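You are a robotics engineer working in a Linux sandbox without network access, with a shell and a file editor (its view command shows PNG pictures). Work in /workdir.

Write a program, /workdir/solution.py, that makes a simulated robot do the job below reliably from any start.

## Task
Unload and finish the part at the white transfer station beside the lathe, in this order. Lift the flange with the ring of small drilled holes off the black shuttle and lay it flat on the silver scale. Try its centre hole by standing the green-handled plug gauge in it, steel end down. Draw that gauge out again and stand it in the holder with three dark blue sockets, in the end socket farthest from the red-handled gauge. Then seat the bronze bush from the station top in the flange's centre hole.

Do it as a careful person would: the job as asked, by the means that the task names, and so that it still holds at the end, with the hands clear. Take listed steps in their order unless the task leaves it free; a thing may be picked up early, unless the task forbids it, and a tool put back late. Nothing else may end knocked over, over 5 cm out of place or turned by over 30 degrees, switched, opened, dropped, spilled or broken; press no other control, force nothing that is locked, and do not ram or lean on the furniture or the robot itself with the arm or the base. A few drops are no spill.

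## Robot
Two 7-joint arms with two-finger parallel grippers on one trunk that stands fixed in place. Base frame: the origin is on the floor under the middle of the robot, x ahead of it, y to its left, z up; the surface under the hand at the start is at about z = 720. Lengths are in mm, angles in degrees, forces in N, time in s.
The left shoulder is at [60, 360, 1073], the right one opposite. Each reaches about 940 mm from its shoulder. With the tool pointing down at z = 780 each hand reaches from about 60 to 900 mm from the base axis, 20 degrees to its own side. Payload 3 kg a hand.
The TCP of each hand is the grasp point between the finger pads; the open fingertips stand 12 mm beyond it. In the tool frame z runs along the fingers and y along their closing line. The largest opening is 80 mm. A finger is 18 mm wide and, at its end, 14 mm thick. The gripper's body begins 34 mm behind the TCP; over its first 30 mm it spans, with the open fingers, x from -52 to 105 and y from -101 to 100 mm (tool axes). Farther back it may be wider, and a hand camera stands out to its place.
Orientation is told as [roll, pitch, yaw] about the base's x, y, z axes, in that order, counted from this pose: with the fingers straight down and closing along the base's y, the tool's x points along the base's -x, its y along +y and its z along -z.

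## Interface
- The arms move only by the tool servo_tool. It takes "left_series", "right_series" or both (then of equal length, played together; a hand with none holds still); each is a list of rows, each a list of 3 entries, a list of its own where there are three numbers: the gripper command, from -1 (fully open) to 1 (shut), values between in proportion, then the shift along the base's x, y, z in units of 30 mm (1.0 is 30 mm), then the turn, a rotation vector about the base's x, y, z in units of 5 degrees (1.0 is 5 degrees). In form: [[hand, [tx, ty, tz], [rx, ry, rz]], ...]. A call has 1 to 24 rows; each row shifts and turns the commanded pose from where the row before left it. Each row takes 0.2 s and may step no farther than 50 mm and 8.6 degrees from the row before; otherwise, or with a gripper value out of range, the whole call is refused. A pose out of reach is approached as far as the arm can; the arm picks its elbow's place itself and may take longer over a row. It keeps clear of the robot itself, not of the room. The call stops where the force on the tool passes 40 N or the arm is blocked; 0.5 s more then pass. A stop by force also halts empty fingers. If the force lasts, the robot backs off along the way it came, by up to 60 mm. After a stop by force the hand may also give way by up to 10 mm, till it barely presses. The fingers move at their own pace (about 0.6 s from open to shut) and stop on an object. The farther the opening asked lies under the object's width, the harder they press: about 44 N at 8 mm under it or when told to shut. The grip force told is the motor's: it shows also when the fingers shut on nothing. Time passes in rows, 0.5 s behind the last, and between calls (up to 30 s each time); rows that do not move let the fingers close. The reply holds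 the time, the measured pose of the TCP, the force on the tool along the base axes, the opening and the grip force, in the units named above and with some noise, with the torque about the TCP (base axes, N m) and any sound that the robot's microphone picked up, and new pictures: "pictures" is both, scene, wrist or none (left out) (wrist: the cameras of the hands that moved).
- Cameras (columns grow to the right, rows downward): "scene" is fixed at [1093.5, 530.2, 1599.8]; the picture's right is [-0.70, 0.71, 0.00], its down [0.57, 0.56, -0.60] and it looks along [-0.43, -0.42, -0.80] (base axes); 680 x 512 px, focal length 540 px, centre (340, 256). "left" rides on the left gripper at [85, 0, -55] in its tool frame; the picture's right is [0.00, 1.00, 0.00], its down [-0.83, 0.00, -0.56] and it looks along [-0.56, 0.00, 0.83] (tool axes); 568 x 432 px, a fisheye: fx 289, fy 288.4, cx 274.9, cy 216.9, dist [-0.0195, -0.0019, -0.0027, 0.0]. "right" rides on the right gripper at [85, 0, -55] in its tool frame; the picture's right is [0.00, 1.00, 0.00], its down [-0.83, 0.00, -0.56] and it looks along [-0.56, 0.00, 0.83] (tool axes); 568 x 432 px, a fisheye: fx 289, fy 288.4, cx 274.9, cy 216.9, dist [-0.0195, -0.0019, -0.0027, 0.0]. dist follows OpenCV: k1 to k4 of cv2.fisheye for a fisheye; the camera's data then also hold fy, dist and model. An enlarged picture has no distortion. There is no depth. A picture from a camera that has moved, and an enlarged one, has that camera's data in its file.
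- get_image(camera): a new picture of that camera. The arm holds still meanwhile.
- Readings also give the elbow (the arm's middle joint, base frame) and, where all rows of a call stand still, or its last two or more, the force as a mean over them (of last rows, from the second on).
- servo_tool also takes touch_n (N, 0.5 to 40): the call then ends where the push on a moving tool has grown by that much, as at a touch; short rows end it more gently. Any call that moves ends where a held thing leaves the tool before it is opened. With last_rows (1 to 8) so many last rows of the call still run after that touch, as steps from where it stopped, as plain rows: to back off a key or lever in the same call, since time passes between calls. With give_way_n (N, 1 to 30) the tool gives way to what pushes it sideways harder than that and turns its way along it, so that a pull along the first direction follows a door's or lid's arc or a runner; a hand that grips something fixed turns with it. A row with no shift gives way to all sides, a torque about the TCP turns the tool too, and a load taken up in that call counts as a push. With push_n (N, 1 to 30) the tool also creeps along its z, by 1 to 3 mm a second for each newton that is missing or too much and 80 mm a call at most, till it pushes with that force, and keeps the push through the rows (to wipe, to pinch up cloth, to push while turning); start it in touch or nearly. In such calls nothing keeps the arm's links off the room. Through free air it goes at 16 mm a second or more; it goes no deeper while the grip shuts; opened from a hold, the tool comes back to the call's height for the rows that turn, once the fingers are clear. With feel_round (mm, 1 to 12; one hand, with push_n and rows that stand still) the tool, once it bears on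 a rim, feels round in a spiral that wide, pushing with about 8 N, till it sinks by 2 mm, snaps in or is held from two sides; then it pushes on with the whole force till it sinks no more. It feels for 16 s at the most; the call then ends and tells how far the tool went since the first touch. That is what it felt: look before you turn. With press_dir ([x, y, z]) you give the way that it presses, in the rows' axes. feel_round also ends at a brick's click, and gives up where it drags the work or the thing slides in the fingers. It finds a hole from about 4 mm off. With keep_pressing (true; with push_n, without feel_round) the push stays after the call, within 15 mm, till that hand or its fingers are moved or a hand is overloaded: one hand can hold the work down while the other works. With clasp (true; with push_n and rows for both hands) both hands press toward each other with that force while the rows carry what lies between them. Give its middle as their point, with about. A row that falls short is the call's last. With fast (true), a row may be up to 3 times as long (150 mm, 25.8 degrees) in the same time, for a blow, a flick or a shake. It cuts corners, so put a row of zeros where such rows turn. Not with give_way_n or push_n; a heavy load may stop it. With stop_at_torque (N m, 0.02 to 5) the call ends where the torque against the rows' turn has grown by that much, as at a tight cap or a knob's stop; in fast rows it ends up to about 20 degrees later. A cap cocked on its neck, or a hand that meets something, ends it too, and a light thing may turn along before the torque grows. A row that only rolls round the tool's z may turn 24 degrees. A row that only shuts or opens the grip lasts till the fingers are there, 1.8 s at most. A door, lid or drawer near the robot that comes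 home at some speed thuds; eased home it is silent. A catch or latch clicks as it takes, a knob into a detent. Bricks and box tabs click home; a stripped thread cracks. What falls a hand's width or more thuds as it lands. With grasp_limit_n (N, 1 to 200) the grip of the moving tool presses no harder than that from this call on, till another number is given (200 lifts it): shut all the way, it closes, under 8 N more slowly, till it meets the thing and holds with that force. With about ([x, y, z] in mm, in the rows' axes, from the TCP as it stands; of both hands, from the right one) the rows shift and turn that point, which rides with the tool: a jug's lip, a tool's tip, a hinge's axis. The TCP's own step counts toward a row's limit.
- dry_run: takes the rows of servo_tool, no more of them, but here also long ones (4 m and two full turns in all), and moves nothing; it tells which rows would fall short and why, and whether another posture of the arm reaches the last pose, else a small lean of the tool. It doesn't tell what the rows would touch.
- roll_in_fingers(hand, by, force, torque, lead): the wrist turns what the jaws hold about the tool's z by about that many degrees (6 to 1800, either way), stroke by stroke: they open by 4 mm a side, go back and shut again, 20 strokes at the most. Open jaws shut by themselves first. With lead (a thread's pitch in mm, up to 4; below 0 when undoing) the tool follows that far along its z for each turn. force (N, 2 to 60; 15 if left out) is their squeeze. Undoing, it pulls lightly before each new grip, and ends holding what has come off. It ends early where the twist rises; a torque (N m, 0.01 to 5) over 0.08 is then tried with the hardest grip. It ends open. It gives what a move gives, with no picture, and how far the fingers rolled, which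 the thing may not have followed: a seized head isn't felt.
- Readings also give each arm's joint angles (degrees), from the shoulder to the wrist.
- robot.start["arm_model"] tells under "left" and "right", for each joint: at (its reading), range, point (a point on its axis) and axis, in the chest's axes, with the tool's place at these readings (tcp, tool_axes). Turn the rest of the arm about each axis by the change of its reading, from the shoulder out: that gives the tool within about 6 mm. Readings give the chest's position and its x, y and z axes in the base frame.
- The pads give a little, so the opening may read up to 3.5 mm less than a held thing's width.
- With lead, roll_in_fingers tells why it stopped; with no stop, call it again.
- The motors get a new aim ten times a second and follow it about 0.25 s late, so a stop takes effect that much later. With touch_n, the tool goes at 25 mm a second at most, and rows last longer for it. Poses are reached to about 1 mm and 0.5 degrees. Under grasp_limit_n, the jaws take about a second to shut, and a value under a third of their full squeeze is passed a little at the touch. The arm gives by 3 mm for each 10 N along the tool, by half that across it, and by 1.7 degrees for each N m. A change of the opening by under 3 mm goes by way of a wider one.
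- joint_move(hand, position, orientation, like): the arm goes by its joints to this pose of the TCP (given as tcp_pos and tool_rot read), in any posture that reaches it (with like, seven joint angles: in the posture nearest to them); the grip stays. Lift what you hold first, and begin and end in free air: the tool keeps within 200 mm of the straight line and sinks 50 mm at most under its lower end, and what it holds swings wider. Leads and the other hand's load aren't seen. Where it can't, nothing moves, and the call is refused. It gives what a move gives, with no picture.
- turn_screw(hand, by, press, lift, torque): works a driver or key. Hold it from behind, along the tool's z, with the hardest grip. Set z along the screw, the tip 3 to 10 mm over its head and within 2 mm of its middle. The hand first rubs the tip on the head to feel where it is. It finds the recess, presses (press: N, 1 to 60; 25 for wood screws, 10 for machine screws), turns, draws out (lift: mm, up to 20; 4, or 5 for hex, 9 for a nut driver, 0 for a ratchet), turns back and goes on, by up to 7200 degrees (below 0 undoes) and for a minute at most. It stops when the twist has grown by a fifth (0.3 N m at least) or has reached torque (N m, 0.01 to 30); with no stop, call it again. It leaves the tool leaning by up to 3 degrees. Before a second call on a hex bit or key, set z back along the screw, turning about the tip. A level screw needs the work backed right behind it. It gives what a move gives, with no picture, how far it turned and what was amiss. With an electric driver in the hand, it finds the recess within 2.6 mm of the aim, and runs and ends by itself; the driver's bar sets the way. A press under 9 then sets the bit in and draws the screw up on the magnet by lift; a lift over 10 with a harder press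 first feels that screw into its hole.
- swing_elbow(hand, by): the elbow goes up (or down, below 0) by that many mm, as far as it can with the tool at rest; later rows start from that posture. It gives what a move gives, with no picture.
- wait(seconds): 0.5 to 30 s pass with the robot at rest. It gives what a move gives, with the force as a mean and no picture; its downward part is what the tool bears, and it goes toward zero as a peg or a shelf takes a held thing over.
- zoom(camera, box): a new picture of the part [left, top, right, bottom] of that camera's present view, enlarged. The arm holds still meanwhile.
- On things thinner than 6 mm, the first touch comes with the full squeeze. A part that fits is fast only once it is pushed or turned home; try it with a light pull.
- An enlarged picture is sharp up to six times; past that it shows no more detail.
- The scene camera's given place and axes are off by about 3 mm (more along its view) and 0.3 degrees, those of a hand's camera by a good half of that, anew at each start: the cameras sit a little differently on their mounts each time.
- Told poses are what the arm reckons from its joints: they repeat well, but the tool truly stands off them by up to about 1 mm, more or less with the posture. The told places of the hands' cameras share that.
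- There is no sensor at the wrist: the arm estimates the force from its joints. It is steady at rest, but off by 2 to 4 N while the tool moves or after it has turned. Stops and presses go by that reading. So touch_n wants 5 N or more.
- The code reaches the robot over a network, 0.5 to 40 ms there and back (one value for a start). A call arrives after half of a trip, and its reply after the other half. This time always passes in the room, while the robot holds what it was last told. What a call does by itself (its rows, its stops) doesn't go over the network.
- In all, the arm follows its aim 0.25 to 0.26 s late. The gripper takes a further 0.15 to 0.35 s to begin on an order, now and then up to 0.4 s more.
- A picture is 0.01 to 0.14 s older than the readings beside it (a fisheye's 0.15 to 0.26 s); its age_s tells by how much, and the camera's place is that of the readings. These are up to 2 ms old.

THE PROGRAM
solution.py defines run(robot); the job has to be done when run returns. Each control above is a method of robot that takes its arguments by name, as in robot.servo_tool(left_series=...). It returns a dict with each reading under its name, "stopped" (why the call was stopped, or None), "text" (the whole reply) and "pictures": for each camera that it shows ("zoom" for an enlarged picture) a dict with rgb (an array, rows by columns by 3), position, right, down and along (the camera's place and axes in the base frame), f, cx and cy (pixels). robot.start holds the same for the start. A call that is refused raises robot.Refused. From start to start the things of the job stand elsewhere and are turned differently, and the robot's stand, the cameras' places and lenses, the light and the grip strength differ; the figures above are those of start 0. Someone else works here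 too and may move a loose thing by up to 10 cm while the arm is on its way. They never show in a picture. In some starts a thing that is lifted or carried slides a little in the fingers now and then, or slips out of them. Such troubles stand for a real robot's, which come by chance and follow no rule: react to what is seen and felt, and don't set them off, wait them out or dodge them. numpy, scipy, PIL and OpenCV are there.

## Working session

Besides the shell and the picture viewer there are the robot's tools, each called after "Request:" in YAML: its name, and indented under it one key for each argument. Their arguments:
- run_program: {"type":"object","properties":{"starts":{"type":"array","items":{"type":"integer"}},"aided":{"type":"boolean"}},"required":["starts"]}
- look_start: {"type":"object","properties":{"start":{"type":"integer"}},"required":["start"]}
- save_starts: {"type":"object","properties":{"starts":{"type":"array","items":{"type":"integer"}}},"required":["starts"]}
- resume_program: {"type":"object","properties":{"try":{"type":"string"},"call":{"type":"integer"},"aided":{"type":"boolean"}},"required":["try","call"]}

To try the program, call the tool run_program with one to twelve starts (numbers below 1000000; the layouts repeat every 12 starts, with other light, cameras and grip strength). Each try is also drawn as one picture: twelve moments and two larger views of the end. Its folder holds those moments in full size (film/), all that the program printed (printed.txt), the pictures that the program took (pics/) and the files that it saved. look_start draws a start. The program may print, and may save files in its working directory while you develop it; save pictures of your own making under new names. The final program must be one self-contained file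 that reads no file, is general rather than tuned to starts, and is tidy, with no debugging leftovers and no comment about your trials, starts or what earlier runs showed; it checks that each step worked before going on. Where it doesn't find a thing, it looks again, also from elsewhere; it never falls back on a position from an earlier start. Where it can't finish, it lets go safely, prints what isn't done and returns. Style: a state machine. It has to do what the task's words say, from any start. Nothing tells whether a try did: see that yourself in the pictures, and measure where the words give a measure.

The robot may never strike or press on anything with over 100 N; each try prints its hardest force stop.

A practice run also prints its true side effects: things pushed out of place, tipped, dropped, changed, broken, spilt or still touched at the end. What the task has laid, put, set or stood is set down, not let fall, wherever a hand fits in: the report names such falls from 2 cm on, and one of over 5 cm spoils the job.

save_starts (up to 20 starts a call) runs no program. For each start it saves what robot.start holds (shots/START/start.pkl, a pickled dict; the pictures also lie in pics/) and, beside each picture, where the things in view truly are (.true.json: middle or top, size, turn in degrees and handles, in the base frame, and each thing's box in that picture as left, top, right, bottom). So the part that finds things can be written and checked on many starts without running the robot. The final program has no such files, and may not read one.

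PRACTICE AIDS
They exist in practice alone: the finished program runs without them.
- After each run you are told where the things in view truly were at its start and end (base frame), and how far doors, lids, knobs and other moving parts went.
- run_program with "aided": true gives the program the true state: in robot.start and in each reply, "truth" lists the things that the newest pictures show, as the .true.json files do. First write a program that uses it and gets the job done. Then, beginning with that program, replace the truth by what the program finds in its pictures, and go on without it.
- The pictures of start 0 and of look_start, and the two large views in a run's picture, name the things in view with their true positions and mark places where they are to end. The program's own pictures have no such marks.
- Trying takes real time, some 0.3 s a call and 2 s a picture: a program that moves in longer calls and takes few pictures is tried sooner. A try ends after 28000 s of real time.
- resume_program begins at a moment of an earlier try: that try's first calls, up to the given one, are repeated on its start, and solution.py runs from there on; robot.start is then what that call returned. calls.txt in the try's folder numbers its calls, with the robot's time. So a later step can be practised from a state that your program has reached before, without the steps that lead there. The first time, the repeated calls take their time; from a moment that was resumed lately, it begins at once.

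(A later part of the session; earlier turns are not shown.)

```bash
cd /workdir/dev; git log --oneline | head; wc -l src/* debug.py lib.py sim.py; cat src/10_geometry.py src/20_vision.py
```

```text
  158 src/10_geometry.py
  252 src/20_vision.py
  141 src/30_models.py
  187 src/40_bench.py
  182 src/50_planning.py
  110 src/60_robot.py
   73 src/70_handling.py
  429 src/80_job.py
   76 debug.py
   62 lib.py
   46 sim.py
 1716 total
"""Lay the flange on the scale, try its bore with the green gauge, stow the gauge, seat the bush.

Lengths are in mm, angles in degrees, forces in N.  A pose is [x, y, z, roll, pitch, yaw]
of a TCP in the base frame; a frame is a 4 x 4 matrix.
"""
import copy
import itertools
from collections import Counter, namedtuple

import cv2
import numpy as np
from scipy.spatial.transform import Rotation

UP = np.array([0.0, 0.0, 1.0])
TOOL_DOWN = np.diag([-1.0, 1.0, -1.0])


# ---------------------------------------------------------------- geometry

def unit(v):
    return v / (np.linalg.norm(v, axis=-1, keepdims=True) + 1e-12)


def dot(a, b):
    return np.sum(a * b, axis=-1)


def wrap(angle, period=360.0):
    return (angle + period / 2) % period - period / 2


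def bearing(v):
    return np.degrees(np.arctan2(v[..., 1], v[..., 0]))


def heading(angle):
    a = np.radians(angle)
    return np.stack([np.cos(a), np.sin(a), 0 * a], axis=-1)


def apart(a, b):
    """Distance as seen from above."""
    return np.linalg.norm(np.asarray(a)[..., :2] - np.asarray(b)[..., :2], axis=-1)


def slant(axis):
    return np.degrees(np.arccos(np.clip(axis[..., 2], -1, 1)))


def turn(vector):
    return Rotation.from_rotvec(vector, degrees=True).as_matrix()


def swing(a, b):
    """The smallest rotation that takes direction a to direction b."""
    return Rotation.align_vectors([b], [a])[0].as_matrix()


def frame(origin, axes=np.eye(3)):
    origin = np.asarray(origin, float)
    f = np.zeros(np.broadcast_shapes(origin.shape[:-1], axes.shape[:-2]) + (4, 4))
    f[..., :3, :3], f[..., :3, 3], f[..., 3, 3] = axes, origin, 1
    return f


def spin(angles):
    return frame(np.zeros(3), turn(np.multiply.outer(angles, UP)))


def origin_of(f):
    return f[..., :3, 3]


def axis_of(f):
    return f[..., :3, 2]


def carry_points(f, points):
    """Points given in a frame (or in each of several), in that frame's parent."""
    return points @ np.swapaxes(f[..., :3, :3], -1, -2) + f[..., None, :3, 3]


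def frame_of(pose):
    pose = np.asarray(pose, float)
    axes = Rotation.from_euler("xyz", pose[..., 3:].reshape(-1, 3), degrees=True).as_matrix()
    return frame(pose[..., :3], axes.reshape(pose.shape[:-1] + (3, 3)) @ TOOL_DOWN)


def pose_of(f):
    axes = (f[..., :3, :3] @ TOOL_DOWN).reshape(-1, 3, 3)
    angles = Rotation.from_matrix(axes).as_euler("xyz", degrees=True)
    return np.concatenate([origin_of(f), angles.reshape(f.shape[:-2] + (3,))], axis=-1)


def shifted(pose, step):
    step = np.asarray(step, float)
    return pose + np.concatenate([step, 0 * step], axis=-1)


def raised(pose, height):
    return shifted(pose, UP * height)


class Solid(namedtuple("Solid", "frame half corner")):
    """A box whose upright edges may be rounded, up to a cylinder."""

    def within(self, parent):
        return Solid(parent @ self.frame, self.half, self.corner)

    def distance(self, points):
        q = np.abs((points - origin_of(self.frame)) @ self.frame[:3, :3]) - self.half
        x, y, z = q[..., 0] + self.corner, q[..., 1] + self.corner, q[..., 2]
        side = np.hypot(x.clip(0), y.clip(0)) + np.maximum(x, y).clip(max=0) - self.corner
        return np.hypot(side.clip(0), z.clip(0)) + np.maximum(side, z).clip(max=0)

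    def hides(self, eye, points):
        """Whether the sight lines from the eye to the points pass through the solid."""
        lines = points - eye
        length = np.linalg.norm(lines, axis=-1)
        rays = lines / length[:, None]
        middle = origin_of(self.frame) - eye
        near = np.flatnonzero(middle @ middle - (rays @ middle) ** 2 < self.half @ self.half)
        gone = np.zeros(len(near))
        hidden = np.zeros(len(points), bool)
        for _ in range(24):
            gap = self.distance(eye + gone[:, None] * rays[near])
            hidden[near[gap < 0]] = True
            gone = gone + gap + 1.0
            going = (gap >= 0) & (gone < length[near])
            near, gone = near[going], gone[going]
            if not len(near):
                break
        return hidden


def box(xs, ys, zs, corner=0.0):
    spans = np.array([xs, ys, zs], float)
    return Solid(frame(spans.mean(axis=1)), np.ptp(spans, axis=1) / 2, corner)


def drum(radius, zs, x=0.0, y=0.0):
    return box((x - radius, x + radius), (y - radius, y + radius), zs, radius)


def rod(a, b, radius):
    half = np.linalg.norm(b - a) / 2 + radius * 0.8
    return drum(radius, (-half, half)).within(frame((a + b) / 2, swing(UP, b - a)))


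def balls(radius, xs, ys, zs):
    """A lattice of spheres, each [x, y, z, radius]."""
    return np.array(list(itertools.product(xs, ys, zs, [radius])), float)


def placed(solids, parent):
    return [solid.within(parent) for solid in solids]


# ---------------------------------------------------------------- pictures

def colour_cast(picture):
    """The tint of a camera and its light, taking most of the workshop to be grey."""
    colours = picture["rgb"].reshape(-1, 3).astype(float)
    colours = colours[(colours.min(axis=1) > 15) & (colours.max(axis=1) < 245)]
    return np.median(colours / colours.mean(axis=1, keepdims=True), axis=0)


class View:
    """A picture with its camera, and the solids that stand in its way."""

    def __init__(self, picture, eye, cast=1.0, blockers=()):
        self.rgb = (picture["rgb"] / cast).astype(np.float32)
        self.eye = np.asarray(eye, float)
        self.axes = np.array([picture["right"], picture["down"], picture["along"]], float)
        self.focal = np.array([picture["f"], picture.get("fy", picture["f"])])
        self.centre = np.array([picture["cx"], picture["cy"]]) - 0.5
        fisheye = picture.get("model") == "fisheye"
        self.lens = np.r_[np.asarray(picture["dist"])[::-1], 1.0] if fisheye else None
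        self.size = np.array(self.rgb.shape[1::-1])
        self.blockers = list(blockers)
        self.smooth = cv2.GaussianBlur(self.rgb, (0, 0), 0.8)
        self.hsv = cv2.cvtColor(self.smooth / 255, cv2.COLOR_RGB2HSV)

    def toward(self, point, radius, solids):
        """This view with just those blockers and solids that may hide something near a point."""
        line = np.linspace(self.eye, point, 60)
        view = copy.copy(self)
        view.blockers = [solid for solid in [*self.blockers, *solids]
                         if np.any(solid.distance(line) < np.linspace(12, radius + 12, 60))]
        return view

    def pixels(self, points):
        local = (points - self.eye) @ self.axes.T
        across, depth = local[..., :2], local[..., 2:]
        if self.lens is None:
            return self.centre + self.focal * across / np.maximum(depth, 1.0)
        off = np.linalg.norm(across, axis=-1, keepdims=True) + 1e-9
        angle = np.minimum(np.arctan2(off, depth), 1.6)
        return self.centre + self.focal * across / off * angle * np.polyval(self.lens, angle ** 2)

    def rays(self, pixels):
        across = (pixels - self.centre) / self.focal
        off = np.linalg.norm(across, axis=-1, keepdims=True) + 1e-9
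        angle = np.arctan(off)
        if self.lens is not None:
            for _ in range(8):
                angle = off / np.polyval(self.lens, angle ** 2)
        return np.concatenate([across / off * np.sin(angle), np.cos(angle)], axis=-1) @ self.axes

    def at_height(self, pixels, z):
        rays = self.rays(pixels)
        return self.eye + rays * (z - self.eye[2]) / np.minimum(rays[..., 2:], -1e-3)

    def grain(self, point):
        """Millimetres to a pixel at that point."""
        return np.linalg.norm(point - self.eye, axis=-1) / self.focal[0]

    def frames(self, points):
        pixels = self.pixels(points)
        inside = np.all((pixels > 2) & (pixels < self.size - 3), axis=-1)
        if self.lens is not None:
            inside &= np.linalg.norm((pixels - self.centre) / self.focal, axis=-1) < 1.0
        return inside

    def sees(self, points, solids=()):
        seen = self.frames(points)
        for solid in [*self.blockers, *solids]:
            seen[seen] = ~solid.hides(self.eye, points[seen])
        return seen

    def sample(self, pixels, image=None):
        image = self.smooth if image is None else image
        return cv2.remap(image, pixels.astype(np.float32), None, cv2.INTER_LINEAR,
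                         borderMode=cv2.BORDER_REPLICATE)

    def painted(self, paint):
        """A mask of the pixels that have this paint."""
        hue, saturation, value = np.moveaxis(self.hsv, -1, 0)
        return ((np.abs(wrap(hue - paint.hue)) < paint.spread) & (saturation > paint.saturation)
                & (saturation * value > 0.015)).astype(np.uint8)


Paint = namedtuple("Paint", "hue spread saturation")


# An outline is an array of edge points, each [x, y, z, tangent x, y, z, shade].  With shade 1
# the side to the left of the tangent is the brighter one, with -1 the darker, with 0 either.

def ring(radius, z, shade=0, count=48, x=0.0, y=0.0):
    angles = np.arange(count) * 360.0 / count
    return np.c_[radius * heading(angles) + [x, y, z], heading(angles + 90), np.full(count, shade)]


def edge(a, b, shade=0, count=10):
    a, b = np.asarray(a, float), np.asarray(b, float)
    points = a + (np.arange(count)[:, None] + 0.5) / count * (b - a)
    return np.c_[points, np.tile(unit(b - a), (count, 1)), np.full(count, shade)]


def polygon(corners, shade=0, count=10):
    return np.vstack([edge(a, b, shade, count) for a, b in zip(corners, np.roll(corners, -1, 0))])


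def facing(outline, eye):
    """Which points of an anticlockwise level outline have their outer wall toward the eye."""
    return dot(np.cross(outline[:, 3:6], UP), eye - outline[:, :3]) > 0


def flanks(radius, zs, eye, count=8):
    """The two silhouette lines of a cylinder about z."""
    spread = np.degrees(np.arccos(min(1.0, radius / (np.hypot(*eye[:2]) + 1e-9))))
    feet = radius * heading(bearing(eye) + np.array([-spread, spread]))
    return np.vstack([edge(p + UP * zs[0], p + UP * zs[1], 0, count) for p in feet])


Match = namedtuple("Match", "view points normals pixels misses weights")
Fit = namedtuple("Fit", "frame score")
NO_FIT = Fit(np.eye(4), 0.0)


def best_fit(fits):
    return max(fits, key=lambda fit: fit.score, default=NO_FIT)


def match_edges(view, shape, place, reach):
    """Find, within reach, the picture's edge for each visible outline point of a shape."""
    eye = (view.eye - origin_of(place)) @ place[:3, :3]
    outline = shape.outline(eye)
    points = carry_points(place, outline[:, :3])
    seen = view.sees(points, placed(shape.core, place))
    if seen.sum() < 6:
        return None
    outline, points = outline[seen], points[seen]
    pixels = view.pixels(points)
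    tangents = unit(view.pixels(points + 0.1 * outline[:, 3:6] @ place[:3, :3].T) - pixels)
    normals = tangents[:, ::-1] * [1, -1]
    span = float(np.clip(reach / np.median(view.grain(points)), 2.0, 40.0))
    steps = np.arange(-np.ceil(span) - 1.5, np.ceil(span) + 1.6, 0.5)
    line = pixels[:, None] + steps[:, None] * normals[:, None]
    profile = sum(view.sample(line + k * tangents[:, None]) for k in (-1.5, 0, 1.5)) / 3
    change = (profile[:, 4:] - profile[:, :-4]) @ shape.channels
    steps = steps[2:-2]
    shade = outline[:, 6:]
    strength = np.where(shade == 0, np.linalg.norm(change, axis=-1), shade * change[..., 0])
    before, middle, after = strength[:, :-2], strength[:, 1:-1], strength[:, 2:]
    peaks = (middle >= before) & (middle > after) & (middle > 1.5)
    merit = peaks * np.sqrt(middle.clip(0)) * np.exp(-0.7 * (steps[1:-1] / span) ** 2)
    best = np.arange(len(points)), merit.argmax(axis=1)
    bend = np.minimum(before[best] - 2 * middle[best] + after[best], -1e-6)
    misses = steps[1:-1][best[1]] + np.clip(0.25 * (before[best] - after[best]) / bend, -0.5, 0.5)
    found = pixels + misses[:, None] * normals
    ends = view.sample(found[:, None] + np.array([[-2.0], [2.0]]) * tangents[:, None]) @ shape.channels
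    askew = np.linalg.norm(ends[:, 1] - ends[:, 0], axis=-1) / 2 / middle[best].clip(1e-3)
    weights = peaks[best] * np.clip(middle[best] / 5.0, 0, 1) * np.clip(2.2 - 2 * askew, 0, 1)
    return Match(view, outline[:, :3], normals, found, misses, weights)


def nudged(place, change):
    return place @ frame(change[:3], turn(change[3:]))


def fit_shape(views, shape, guess, freedom, reach):
    """Lay a shape's outline on the edges in the views.

    freedom tells how far the shape may be off the guess, along and about its own axes.
    The score is the share of the visible outline that lies on an edge.
    """
    freedom = np.asarray(freedom, float)
    free = np.flatnonzero(freedom)
    change = np.zeros(6)

    def misses_at(trial):
        place = nudged(guess, trial)
        return np.concatenate([dot(m.view.pixels(carry_points(place, m.points)) - m.pixels, m.normals)
                               for m in matches])

    for share in (1.0, 0.7, 0.45, 0.25, 0.12, 0.0):
        matches = [match_edges(view, shape, nudged(guess, change), max(reach * share, 0.8))
                   for view in views]
        matches = [m for m in matches if m]
        if not matches:
            return Fit(guess, 0.0)
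        weights = np.concatenate([m.weights for m in matches])
        misses = misses_at(change)
        slopes = np.stack([(misses_at(change + 0.01 * np.eye(6)[k]) - misses) / 0.01 for k in free], 1)
        for _ in range(4):
            spread = max(0.5, 1.2 * np.median(np.abs(misses[weights >= np.median(weights)])))
            trust = weights / (1 + (misses / spread) ** 2) ** 2 / spread ** 2
            prior = freedom[free] ** -2.0
            step = -np.linalg.solve(slopes.T @ (slopes * trust[:, None]) + np.diag(prior),
                                    slopes.T @ (trust * misses) + prior * change[free])
            change[free] += step
            misses = misses + slopes @ step
    place = nudged(guess, change)
    slack = np.concatenate([np.full(len(m.points), max(1.1, shape.slack / m.view.grain(origin_of(place))))
                            for m in matches])
    return Fit(place, float(np.mean(weights * (np.abs(misses) < slack))))


def edge_maps(image, valid, count=24):
    """How clearly the image brightens in each of count directions, then the same for either sense."""
    slope = np.dstack([cv2.Sobel(image, -1, 1, 0), cv2.Sobel(image, -1, 0, 1)])
    strength = np.linalg.norm(slope, axis=-1)
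    clarity = valid * strength / (strength + 3 * np.median(strength[valid]) + 1.0)
    agreement = unit(slope) @ heading(np.arange(count) * 360.0 / count)[:, :2].T.astype(np.float32)
    maps = cv2.dilate(clarity[..., None] * (10 * agreement - 9).clip(0), np.ones((3, 3)))
    maps = np.moveaxis(maps, -1, 0)
    return np.ascontiguousarray([maps, np.maximum(maps, np.roll(maps, count // 2, axis=0))])


def sweep(view, shape, plane, xs, ys, yaws, cell, count):
    """The likeliest places for a shape that stands level within a rectangle of a plane."""
    outline = shape.outline(UP * 1e4)
    top = np.median(outline[:, 2])
    outline = outline[np.abs(outline[:, 2] - top) < 2 * cell]
    rim = int(np.hypot(outline[:, 0], outline[:, 1]).max() / cell) + 2
    along, across = (np.arange(low - rim * cell, high + rim * cell, cell) for low, high in (xs, ys))
    grid = np.stack(np.broadcast_arrays(along, across[:, None], top), axis=-1)
    points = carry_points(plane, grid.reshape(-1, 3))
    valid = view.frames(points).reshape(grid.shape[:2])
    if not valid.any():
        return []
    image = view.sample(view.pixels(points.reshape(grid.shape))) @ shape.channels[:, 0].astype(np.float32)
    maps = edge_maps(cv2.GaussianBlur(image, (0, 0), 0.7), valid)
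    grid = grid[rim:-rim, rim:-rim] * [1, 1, 0]
    windows = np.lib.stride_tricks.sliding_window_view(maps, grid.shape[:2], axis=(2, 3))
    either = (outline[:, 6] == 0).astype(int)
    brighter = bearing(outline[:, 3:6]) + np.where(outline[:, 6] < 0, -90, 90)
    votes = []
    for yaw in yaws:
        cells = np.rint(carry_points(spin(yaw), outline[:, :3]) / cell).astype(int) + rim
        ways = np.rint((brighter + yaw) / 360 * maps.shape[1]).astype(int) % maps.shape[1]
        votes.append(sum(windows[index] for index in zip(either, ways, cells[:, 1], cells[:, 0])))
    best, best_yaw = np.max(votes, axis=0), np.argmax(votes, axis=0)
    places = []
    while len(places) < count and best.max() > 0.15 * len(outline):
        peak = np.unravel_index(best.argmax(), best.shape)
        places.append(plane @ frame(grid[peak]) @ spin(yaws[best_yaw[peak]]))
        best[apart(grid, grid[peak]) < 5 * cell] = 0
    return places


def blobs(view, paint):
    """The pixels of each patch of this paint, the largest first."""
    mask = cv2.morphologyEx(view.painted(paint), cv2.MORPH_OPEN, np.ones((3, 3)))
    _, labels, stats, _ = cv2.connectedComponentsWithStats(mask)
    areas = stats[1:, cv2.CC_STAT_AREA]
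    return [np.argwhere(labels == k + 1)[:, ::-1] for k in np.argsort(-areas)[:25] if areas[k] > 25]

bash: git: command not found
```

```bash
cd /workdir/dev; cat src/30_models.py src/40_bench.py
```

```text
# ---------------------------------------------------------------- the station and its things

# A thing's own frame has its origin in the middle of its foot, and z up.  The station's frame
# lies on its top under the middle of the shuttle, with x along the rails, away from the holder.
STATION_TOP, STATION_X, STATION_Y = 720.0, (-542.0, 223.0), (-372.0, 190.0)
SHUTTLE_PIN = 62.0
FLANGE_RADIUS, RECESS_RADIUS, HUB_RADIUS, MOUTH_RADIUS = 90.0, 55.0, 32.0, 15.8
FLANGE_TOP, BORE_MOUTH, HUB_TOP = 32.0, 26.0, 24.0
GAUGE_TOP, HANDLE_TOP, HANDLE_RADIUS = 115.0, 113.0, 9.0
PLUG_TOP, PLUG_LEAD, PLUG_RADIUS = 34.0, 0.5, 14.7
BUSH_TOP, COLLAR_EDGE, COLLAR_SEAT, SLEEVE_LEAD = 28.0, 27.0, 25.0, 0.5
COLLAR_RADIUS, SLEEVE_RADIUS, LINING_RADIUS = 18.0, 14.7, 10.4
SCALE_HALF, SCALE_TOP, TARE_KEY = (85.0, 110.0), 18.0, (56.0, -86.0)
SOCKET_PITCH, SOCKET_TOP, SOCKET_FLOOR, SOCKET_OUTER, SOCKET_INNER = 58.0, 33.0, 8.0, 27.5, 16.25

# The top is left a little low, so that fingertips may come close to it.
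STATION_SOLIDS = [
    box(STATION_X, STATION_Y, (-700, -9)),
    box((-438, 138), (-90, 150), (-9, 0)),          # base plate
    box((-430, 118), (-68, -52), (0, 22)),          # rails
    box((-430, 118), (22, 38), (0, 22)),
    box((-61, 61), (-78, 80), (0, 40)),             # shuttle, its disc and its pin
    drum(42, (0, 44), y=-15),
    drum(14, (0, SHUTTLE_PIN), y=-15),
    box((-410, 88), (80, 128), (0, 62)),            # drive cylinder, carriage, cable chain, hose
    box((-30, 30), (55, 128), (0, 68)),
    box((-260, 90), (148, 182), (0, 22)),
    box((-405, -255), (128, 215), (20, 50), 30),
    box((-336, -298), (-282, -247), (0, 198)),      # post, with its bar and orange plate
    box((-495, -336), (-255, -246), (166, 190)),
    box((-507, -437), (-247, -242), (32, 188)),
    box((128, 170), (-335, -278), (0, 95)),         # valve block on its post, and slanted cylinder
    box((106, 195), (-335, -230), (95, 222)),
    box((135, 185), (-230, -150), (70, 185)),
    box((135, 185), (-150, -72), (50, 125)),
    box((135, 185), (-112, -72), (0, 50)),
]

# A shape gives its outline for an eye, the solids that hide parts of that outline, the colour
# channels that show it best, and how far (mm) a true edge may lie off the outline.
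Shape = namedtuple("Shape", "outline core channels slack")

GREY = np.array([[0.33], [0.33], [0.33]])
GREEN = np.array([[-0.9, 0.2], [1.2, 0.2], [-0.3, 0.2]])
RED = np.array([[0.9, 0.2], [-0.45, 0.2], [-0.45, 0.2]])
BRONZE = np.array([[0.6, 0.15], [0.4, 0.15], [-1.0, 0.15]])
BLUE = np.array([[-0.7, 0.33], [0.0, 0.33], [1.2, 0.33]])


def rectangle(xs, ys, z, shade=0, count=20):
    return polygon([(xs[i], ys[j], z) for i, j in ((0, 0), (1, 0), (1, 1), (0, 1))], shade, count)


def near_arc(radius, z, eye):
    outline = ring(radius, z)
    return outline[facing(outline, eye)]


def station_outline(eye):
    return np.vstack([
        rectangle(STATION_X, STATION_Y, 0),
        edge((-438, 150, 6), (-438, -90, 6), -1, 24), edge((-438, -90, 6), (-90, -90, 6), -1, 30),
        *(edge((-425, y, 24), (-110, y, 24), shade, 14)
          for y, shade in ((-68, 1), (-52, -1), (22, 1), (38, -1))),
        *(edge((x, -244, 40), (x, -244, 180), 0, 12) for x in (-508, -436))])


def flange_outline(eye):
    return np.vstack([ring(FLANGE_RADIUS, FLANGE_TOP - 0.5), near_arc(FLANGE_RADIUS, HUB_TOP, eye),
                      ring(RECESS_RADIUS, FLANGE_TOP, -1, 72), ring(MOUTH_RADIUS, BORE_MOUTH, 0, 24)])


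def gauge_outline(eye):
    corners = HANDLE_RADIUS * heading(60.0 * np.arange(6))
    lit = facing(polygon(corners, count=1), eye)
    lines = [edge(corners[k] + UP * PLUG_TOP, corners[k] + UP * HANDLE_TOP, -1 if lit[k] else 1, 20)
             for k in range(6) if lit[k] != lit[k - 1]]
    cap = polygon(corners + UP * HANDLE_TOP, count=5)
    return np.vstack([*lines, cap[facing(cap, eye) != (eye[2] > GAUGE_TOP)],
                      ring(PLUG_RADIUS, PLUG_TOP, 0, 36), near_arc(PLUG_RADIUS, PLUG_LEAD, eye),
                      flanks(PLUG_RADIUS, (PLUG_LEAD, PLUG_TOP), eye, 5)])


def bush_outline(eye):
    if eye[2] > BUSH_TOP / 2:
        rings = [ring(COLLAR_RADIUS, COLLAR_EDGE), ring(LINING_RADIUS, BUSH_TOP, 0, 36),
                 near_arc(SLEEVE_RADIUS, SLEEVE_LEAD, eye)]
    else:
        rings = [ring(COLLAR_RADIUS, COLLAR_SEAT), ring(LINING_RADIUS, 0.0, 0, 36),
                 ring(SLEEVE_RADIUS, SLEEVE_LEAD)]
    return np.vstack([*rings, flanks(SLEEVE_RADIUS, (SLEEVE_LEAD, COLLAR_SEAT), eye)])


def scale_outline(eye):
    sides = rectangle(*np.outer(SCALE_HALF, (-1, 1)), SCALE_TOP, count=24)
    return np.vstack([sides[np.any(np.abs(sides[:, :2]) < np.subtract(SCALE_HALF, 14.0), axis=1)],
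                      rectangle((-30, 30), (-97, -73), SCALE_TOP, count=6), ring(9, SCALE_TOP, -1, 28, *TARE_KEY)])


def holder_outline(eye):
    return np.vstack([ring(radius, SOCKET_TOP, shade, 32, x) for x in SOCKET_PITCH * np.arange(-1, 2)
                      for radius, shade in ((SOCKET_OUTER, 0), (SOCKET_INNER, -1))])


def finger_outline(eye):
    return np.vstack([line for side in (-1, 1) for line in (
        edge((9, side * 48.8, -5), (9, side * 48.8, 9), -side, 14),
        edge((-8, side * 47.3, -6.2), (8, side * 47.3, -6.2), -side, 10),
        edge((9, side * 44, 9.8), (9, side * 52, 9.8), 0, 8))])


STATION = Shape(station_outline, [], GREY, 2.5)
OPEN_FINGERS = Shape(finger_outline, [], GREY, 0.3)

# A model has a shape, the solids that it fills, and maybe a paint that shows at its spots.
Model = namedtuple("Model", "shape solids paint spots", defaults=(None, None))


def gauge_model(channels, paint):
    core = [drum(7.2, (PLUG_TOP, HANDLE_TOP - 1)), drum(PLUG_RADIUS - 1, (2, PLUG_TOP - 1))]
    solids = [drum(HANDLE_RADIUS, (0, GAUGE_TOP)), drum(PLUG_RADIUS, (0, PLUG_TOP))]
    return Model(Shape(gauge_outline, core, channels, 0.7), solids, paint, edge(UP * 45, UP * 105)[:, :3])


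FLANGE, SCALE, HOLDER, RED_GAUGE, GAUGE, BUSH = "flange", "scale", "holder", "red gauge", "green gauge", "bush"
MODELS = {
    FLANGE: Model(Shape(flange_outline, [], GREY, 0.8),
                  [drum(FLANGE_RADIUS, (HUB_TOP - 2, BORE_MOUTH)), drum(HUB_RADIUS, (0, HUB_TOP))]),
    SCALE: Model(Shape(scale_outline, [], np.c_[GREY, GREEN[:, 0]], 1.8),
                 [box(*np.outer(SCALE_HALF, (-1, 1)), (0, SCALE_TOP), 15)]),
    RED_GAUGE: gauge_model(RED, Paint(0, 13, 0.35)),
    GAUGE: gauge_model(GREEN, Paint(138, 28, 0.3)),
    HOLDER: Model(Shape(holder_outline, [], BLUE, 0.8),
                  [box((-86, 86), (-28, 28), (0, SOCKET_TOP), 28), box((-90, 90), (-35, 35), (0, SOCKET_FLOOR))],
                  Paint(220, 30, 0.12),
                  np.vstack([ring(22, SOCKET_TOP, 0, 12, x) for x in SOCKET_PITCH * np.arange(-1, 2)])[:, :3]),
    BUSH: Model(Shape(bush_outline, [drum(17.3, (25.5, 26.5)), drum(14.0, (1.5, 27))], BRONZE, 0.5),
                [drum(COLLAR_RADIUS, (0, BUSH_TOP))], Paint(36, 12, 0.25), ring(14, BUSH_TOP - 1, 0, 16)[:, :3]),
}


# ---------------------------------------------------------------- finding things

STANDING, LOOSE = (8, 8, 0, 0, 0, 8), (8, 8, 8, 8, 8, 8)
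KEEP_SCORE, FIND_SCORE, SURE_SCORE = 0.42, 0.58, 0.72


def outline_points(name, place):
    return carry_points(place, MODELS[name].shape.outline(np.array([1e3, 0, 1e3]))[:, :3])


def bounds(name, place):
    """The middle and radius of a sphere round a thing's outline."""
    points = outline_points(name, place)
    middle = (points.min(axis=0) + points.max(axis=0)) / 2
    return middle, np.linalg.norm(points - middle, axis=1).max()


def lying(middle, yaw, height):
    """The frame of a thing on its side, given the point of its axis at that height over its foot."""
    return frame(middle) @ spin(yaw) @ frame(np.zeros(3), turn([0, 90, 0])) @ frame(-UP * height)


def leaning(places):
    """Each level place of the flange, and the same with its rim dipped to four sides."""
    return [place @ frame(UP * FLANGE_TOP, turn(lean)) @ frame(-UP * FLANGE_TOP)
            for place in places for lean in [np.zeros(3), *(13 * heading(np.arange(0, 360, 90)))]]


class Bench:
    """What is known of the station and of the things on it."""

    def __init__(self):
        self.station = None
        self.places = {}
        self.grains = {}
        self.missing = set(MODELS)

    def solids(self, *without):
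        fixed = [] if self.station is None else placed(STATION_SOLIDS, self.station)
        return fixed + [solid for name, place in self.places.items() if name not in without
                        for solid in placed(MODELS[name].solids, place)]

    def note(self, name, place, grain=np.inf):
        self.places[name], self.grains[name] = place, grain
        self.missing.discard(name)

    def forget(self, name):
        self.places.pop(name, None)
        self.missing.add(name)

    def over_station(self, point):
        x, y, _ = (point - origin_of(self.station)) @ self.station[:3, :3]
        return STATION_X[0] - 15 < x < STATION_X[1] + 15 and STATION_Y[0] - 15 < y < STATION_Y[1] + 25

    def find_station(self, views):
        """Look for the flange, and round it for the station's edges."""
        shape = MODELS[FLANGE].shape
        level = frame(UP * (STATION_TOP + SHUTTLE_PIN))
        for view in views:
            for guess in leaning(sweep(view, shape, level, (0, 1150), (-1100, 1100), [0], 6.0, 5)):
                flange = fit_shape([view], shape, guess, (12, 12, 0, 12, 12, 0), 18)
                if flange.score < FIND_SCORE:
                    continue
                plane = frame([*origin_of(flange.frame)[:2], STATION_TOP])
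                for place in sweep(view, STATION, plane, (-40, 40), (-40, 40), np.arange(0, 360, 1.5), 5.0, 2):
                    fit = fit_shape(views, STATION, place, STANDING, 14)
                    if fit.score > KEEP_SCORE:
                        self.station = fit.frame
                        return True
        return False

    def fit_station(self, views, freedom):
        things = self.solids()[len(STATION_SOLIDS):]
        views = [view.toward(origin_of(self.station), 2000, things) for view in views]
        return fit_shape(views, STATION, self.station, freedom, 12)

    def measure(self, views, name, guess, freedom, reach):
        """Fit a thing near a guess; the score counts its paint too."""
        model = MODELS[name]
        views = [view.toward(*bounds(name, guess), self.solids(name)[2:]) for view in views]
        fit = fit_shape(views, model.shape, guess, freedom, reach)
        if model.paint is None:
            return fit
        view = views[0]
        spots = carry_points(fit.frame, model.spots)
        columns, rows = np.rint(view.pixels(spots[view.sees(spots)])).astype(int).T
        share = view.painted(model.paint)[rows, columns].sum() / max(len(rows), 1)
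        return fit._replace(score=fit.score * min(1.0, share / 0.8))

    def exposure(self, view, name, place):
        """The share of a thing that the view would show."""
        view = view.toward(*bounds(name, place), self.solids(name)[2:])
        return view.sees(outline_points(name, place)).mean()

    def patches(self, view, name, height, longest):
        """Patches of a thing's paint over the station, as points at that height above it."""
        patches = [view.at_height(blob, STATION_TOP + height) for blob in blobs(view, MODELS[name].paint)]
        return [points for points in patches if self.over_station(points.mean(axis=0))
                and 12 < np.ptp(points, axis=0).max() < longest][:3]

    def upright_guesses(self, view, name):
        def swept(height, yaws, cell, count):
            plane = self.station @ frame(UP * height)
            return sweep(view, MODELS[name].shape, plane, STATION_X, STATION_Y, yaws, cell, count)

        if name == FLANGE:
            return leaning(swept(SHUTTLE_PIN, [0], 6.0, 2) + swept(SCALE_TOP, [0], 6.0, 2))
        if name == SCALE:
            return swept(0, np.arange(0, 360, 4), 3.5, 30)
        if name == HOLDER:
            return swept(0, np.arange(0, 180, 6), 3.0, 5)
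        if name == BUSH:
            return swept(0, [0], 2.0, 3)
        foot = SOCKET_FLOOR if name == RED_GAUGE else 0.0
        guesses = []
        for height, sense in ((GAUGE_TOP, 1), (PLUG_TOP, -1)):
            for blob in blobs(view, MODELS[name].paint)[:8]:
                points = view.at_height(blob, STATION_TOP + foot + height)
                away = sense * apart(points, view.eye)
                end = points[away > away.max() - 2 * HANDLE_RADIUS].mean(axis=0)
                guesses.append(frame(end - UP * height))
        return guesses

    def fallen_guesses(self, view, name):
        guesses = []
        for height in PLUG_RADIUS + np.array([0.0, 20.0, 44.0]):
            for points in self.patches(view, name, height, 125 if name == GAUGE else 65):
                middle = points.mean(axis=0)
                if name == GAUGE:
                    yaw = bearing(np.linalg.eigh(np.cov(points.T))[1][:, -1])
                    guesses += [lying(middle, yaw + flip, (PLUG_TOP + GAUGE_TOP) / 2) for flip in (0, 180)]
                else:
                    guesses += [lying(middle, yaw, BUSH_TOP / 2) for yaw in range(0, 360, 30)]
                    guesses += [frame(middle, turn([flip, 0, 0])) @ frame(-UP * BUSH_TOP / 2) for flip in (0, 180)]
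        return guesses

    def plausible(self, view, name, place):
        """Whether a thing could be there: over the station, inside nothing else, and in sight."""
        points = outline_points(name, place)
        return (self.over_station(points.mean(axis=0))
                and all(np.mean(solid.distance(points) < -2) < 0.06 for solid in self.solids(*MODELS))
                and self.exposure(view, name, place) > 0.5)

    def best_of(self, view, name, guesses, freedom):
        guesses = itertools.islice((guess for guess in guesses if self.plausible(view, name, guess)),
                                   4 if name == SCALE else None)
        fits = [self.measure([view], name, guess, freedom, 18 if name == FLANGE else 7) for guess in guesses]
        fits = [self.measure([view], name, fit.frame, freedom, 4) for fit in fits if fit.score > FIND_SCORE / 2]
        fits = [fit for fit in fits if fit.score > FIND_SCORE and self.plausible(view, name, fit.frame)]
        return best_fit(fits)

    def discover(self, view, name):
        """Look for a thing anywhere on the station."""
        fits = [self.best_of(view, name, self.upright_guesses(view, name), LOOSE if name == FLANGE else STANDING)]
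        if name in (GAUGE, BUSH) and fits[0].score < SURE_SCORE:
            fits.append(self.best_of(view, name, self.fallen_guesses(view, name), LOOSE))
        return best_fit(fits)

    def track(self, views, name, place, freedom=None, reach=8):
        """Fit a thing where it should be; a hexagonal handle is tried at several turns."""
        if freedom is None:
            freedom = LOOSE if name == FLANGE or slant(axis_of(place)) > 5 else STANDING
        turns = (0, 20, -20) if name == GAUGE else (0,)
        fit = best_fit(self.measure(views, name, place @ spin(angle), freedom, reach) for angle in turns)
        return best_fit([fit, self.measure(views, name, fit.frame, freedom, 2),
                         self.measure(views, name, place, freedom, 2)])

    def review(self, view, names):
        """Bring the things' places up to date with a view."""
        for name in names:
            fit = NO_FIT
            if name in self.places and self.exposure(view, name, self.places[name]) > 0.6:
                fit = self.track([view], name, self.places[name])
            elif name not in self.missing:
                continue
            if fit.score < SURE_SCORE:
                found = self.discover(view, name)
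                fit = found if found.score > fit.score + 0.15 else fit
            grain = view.grain(origin_of(fit.frame))
            if fit.score > (FIND_SCORE if name in self.missing else KEEP_SCORE):
                if (name in self.missing or grain < self.grains[name]
                        or apart(origin_of(fit.frame), origin_of(self.places[name])) > 3 + 4 * grain):
                    self.note(name, fit.frame, grain)
            elif grain < 1.5:
                self.missing.add(name)
```

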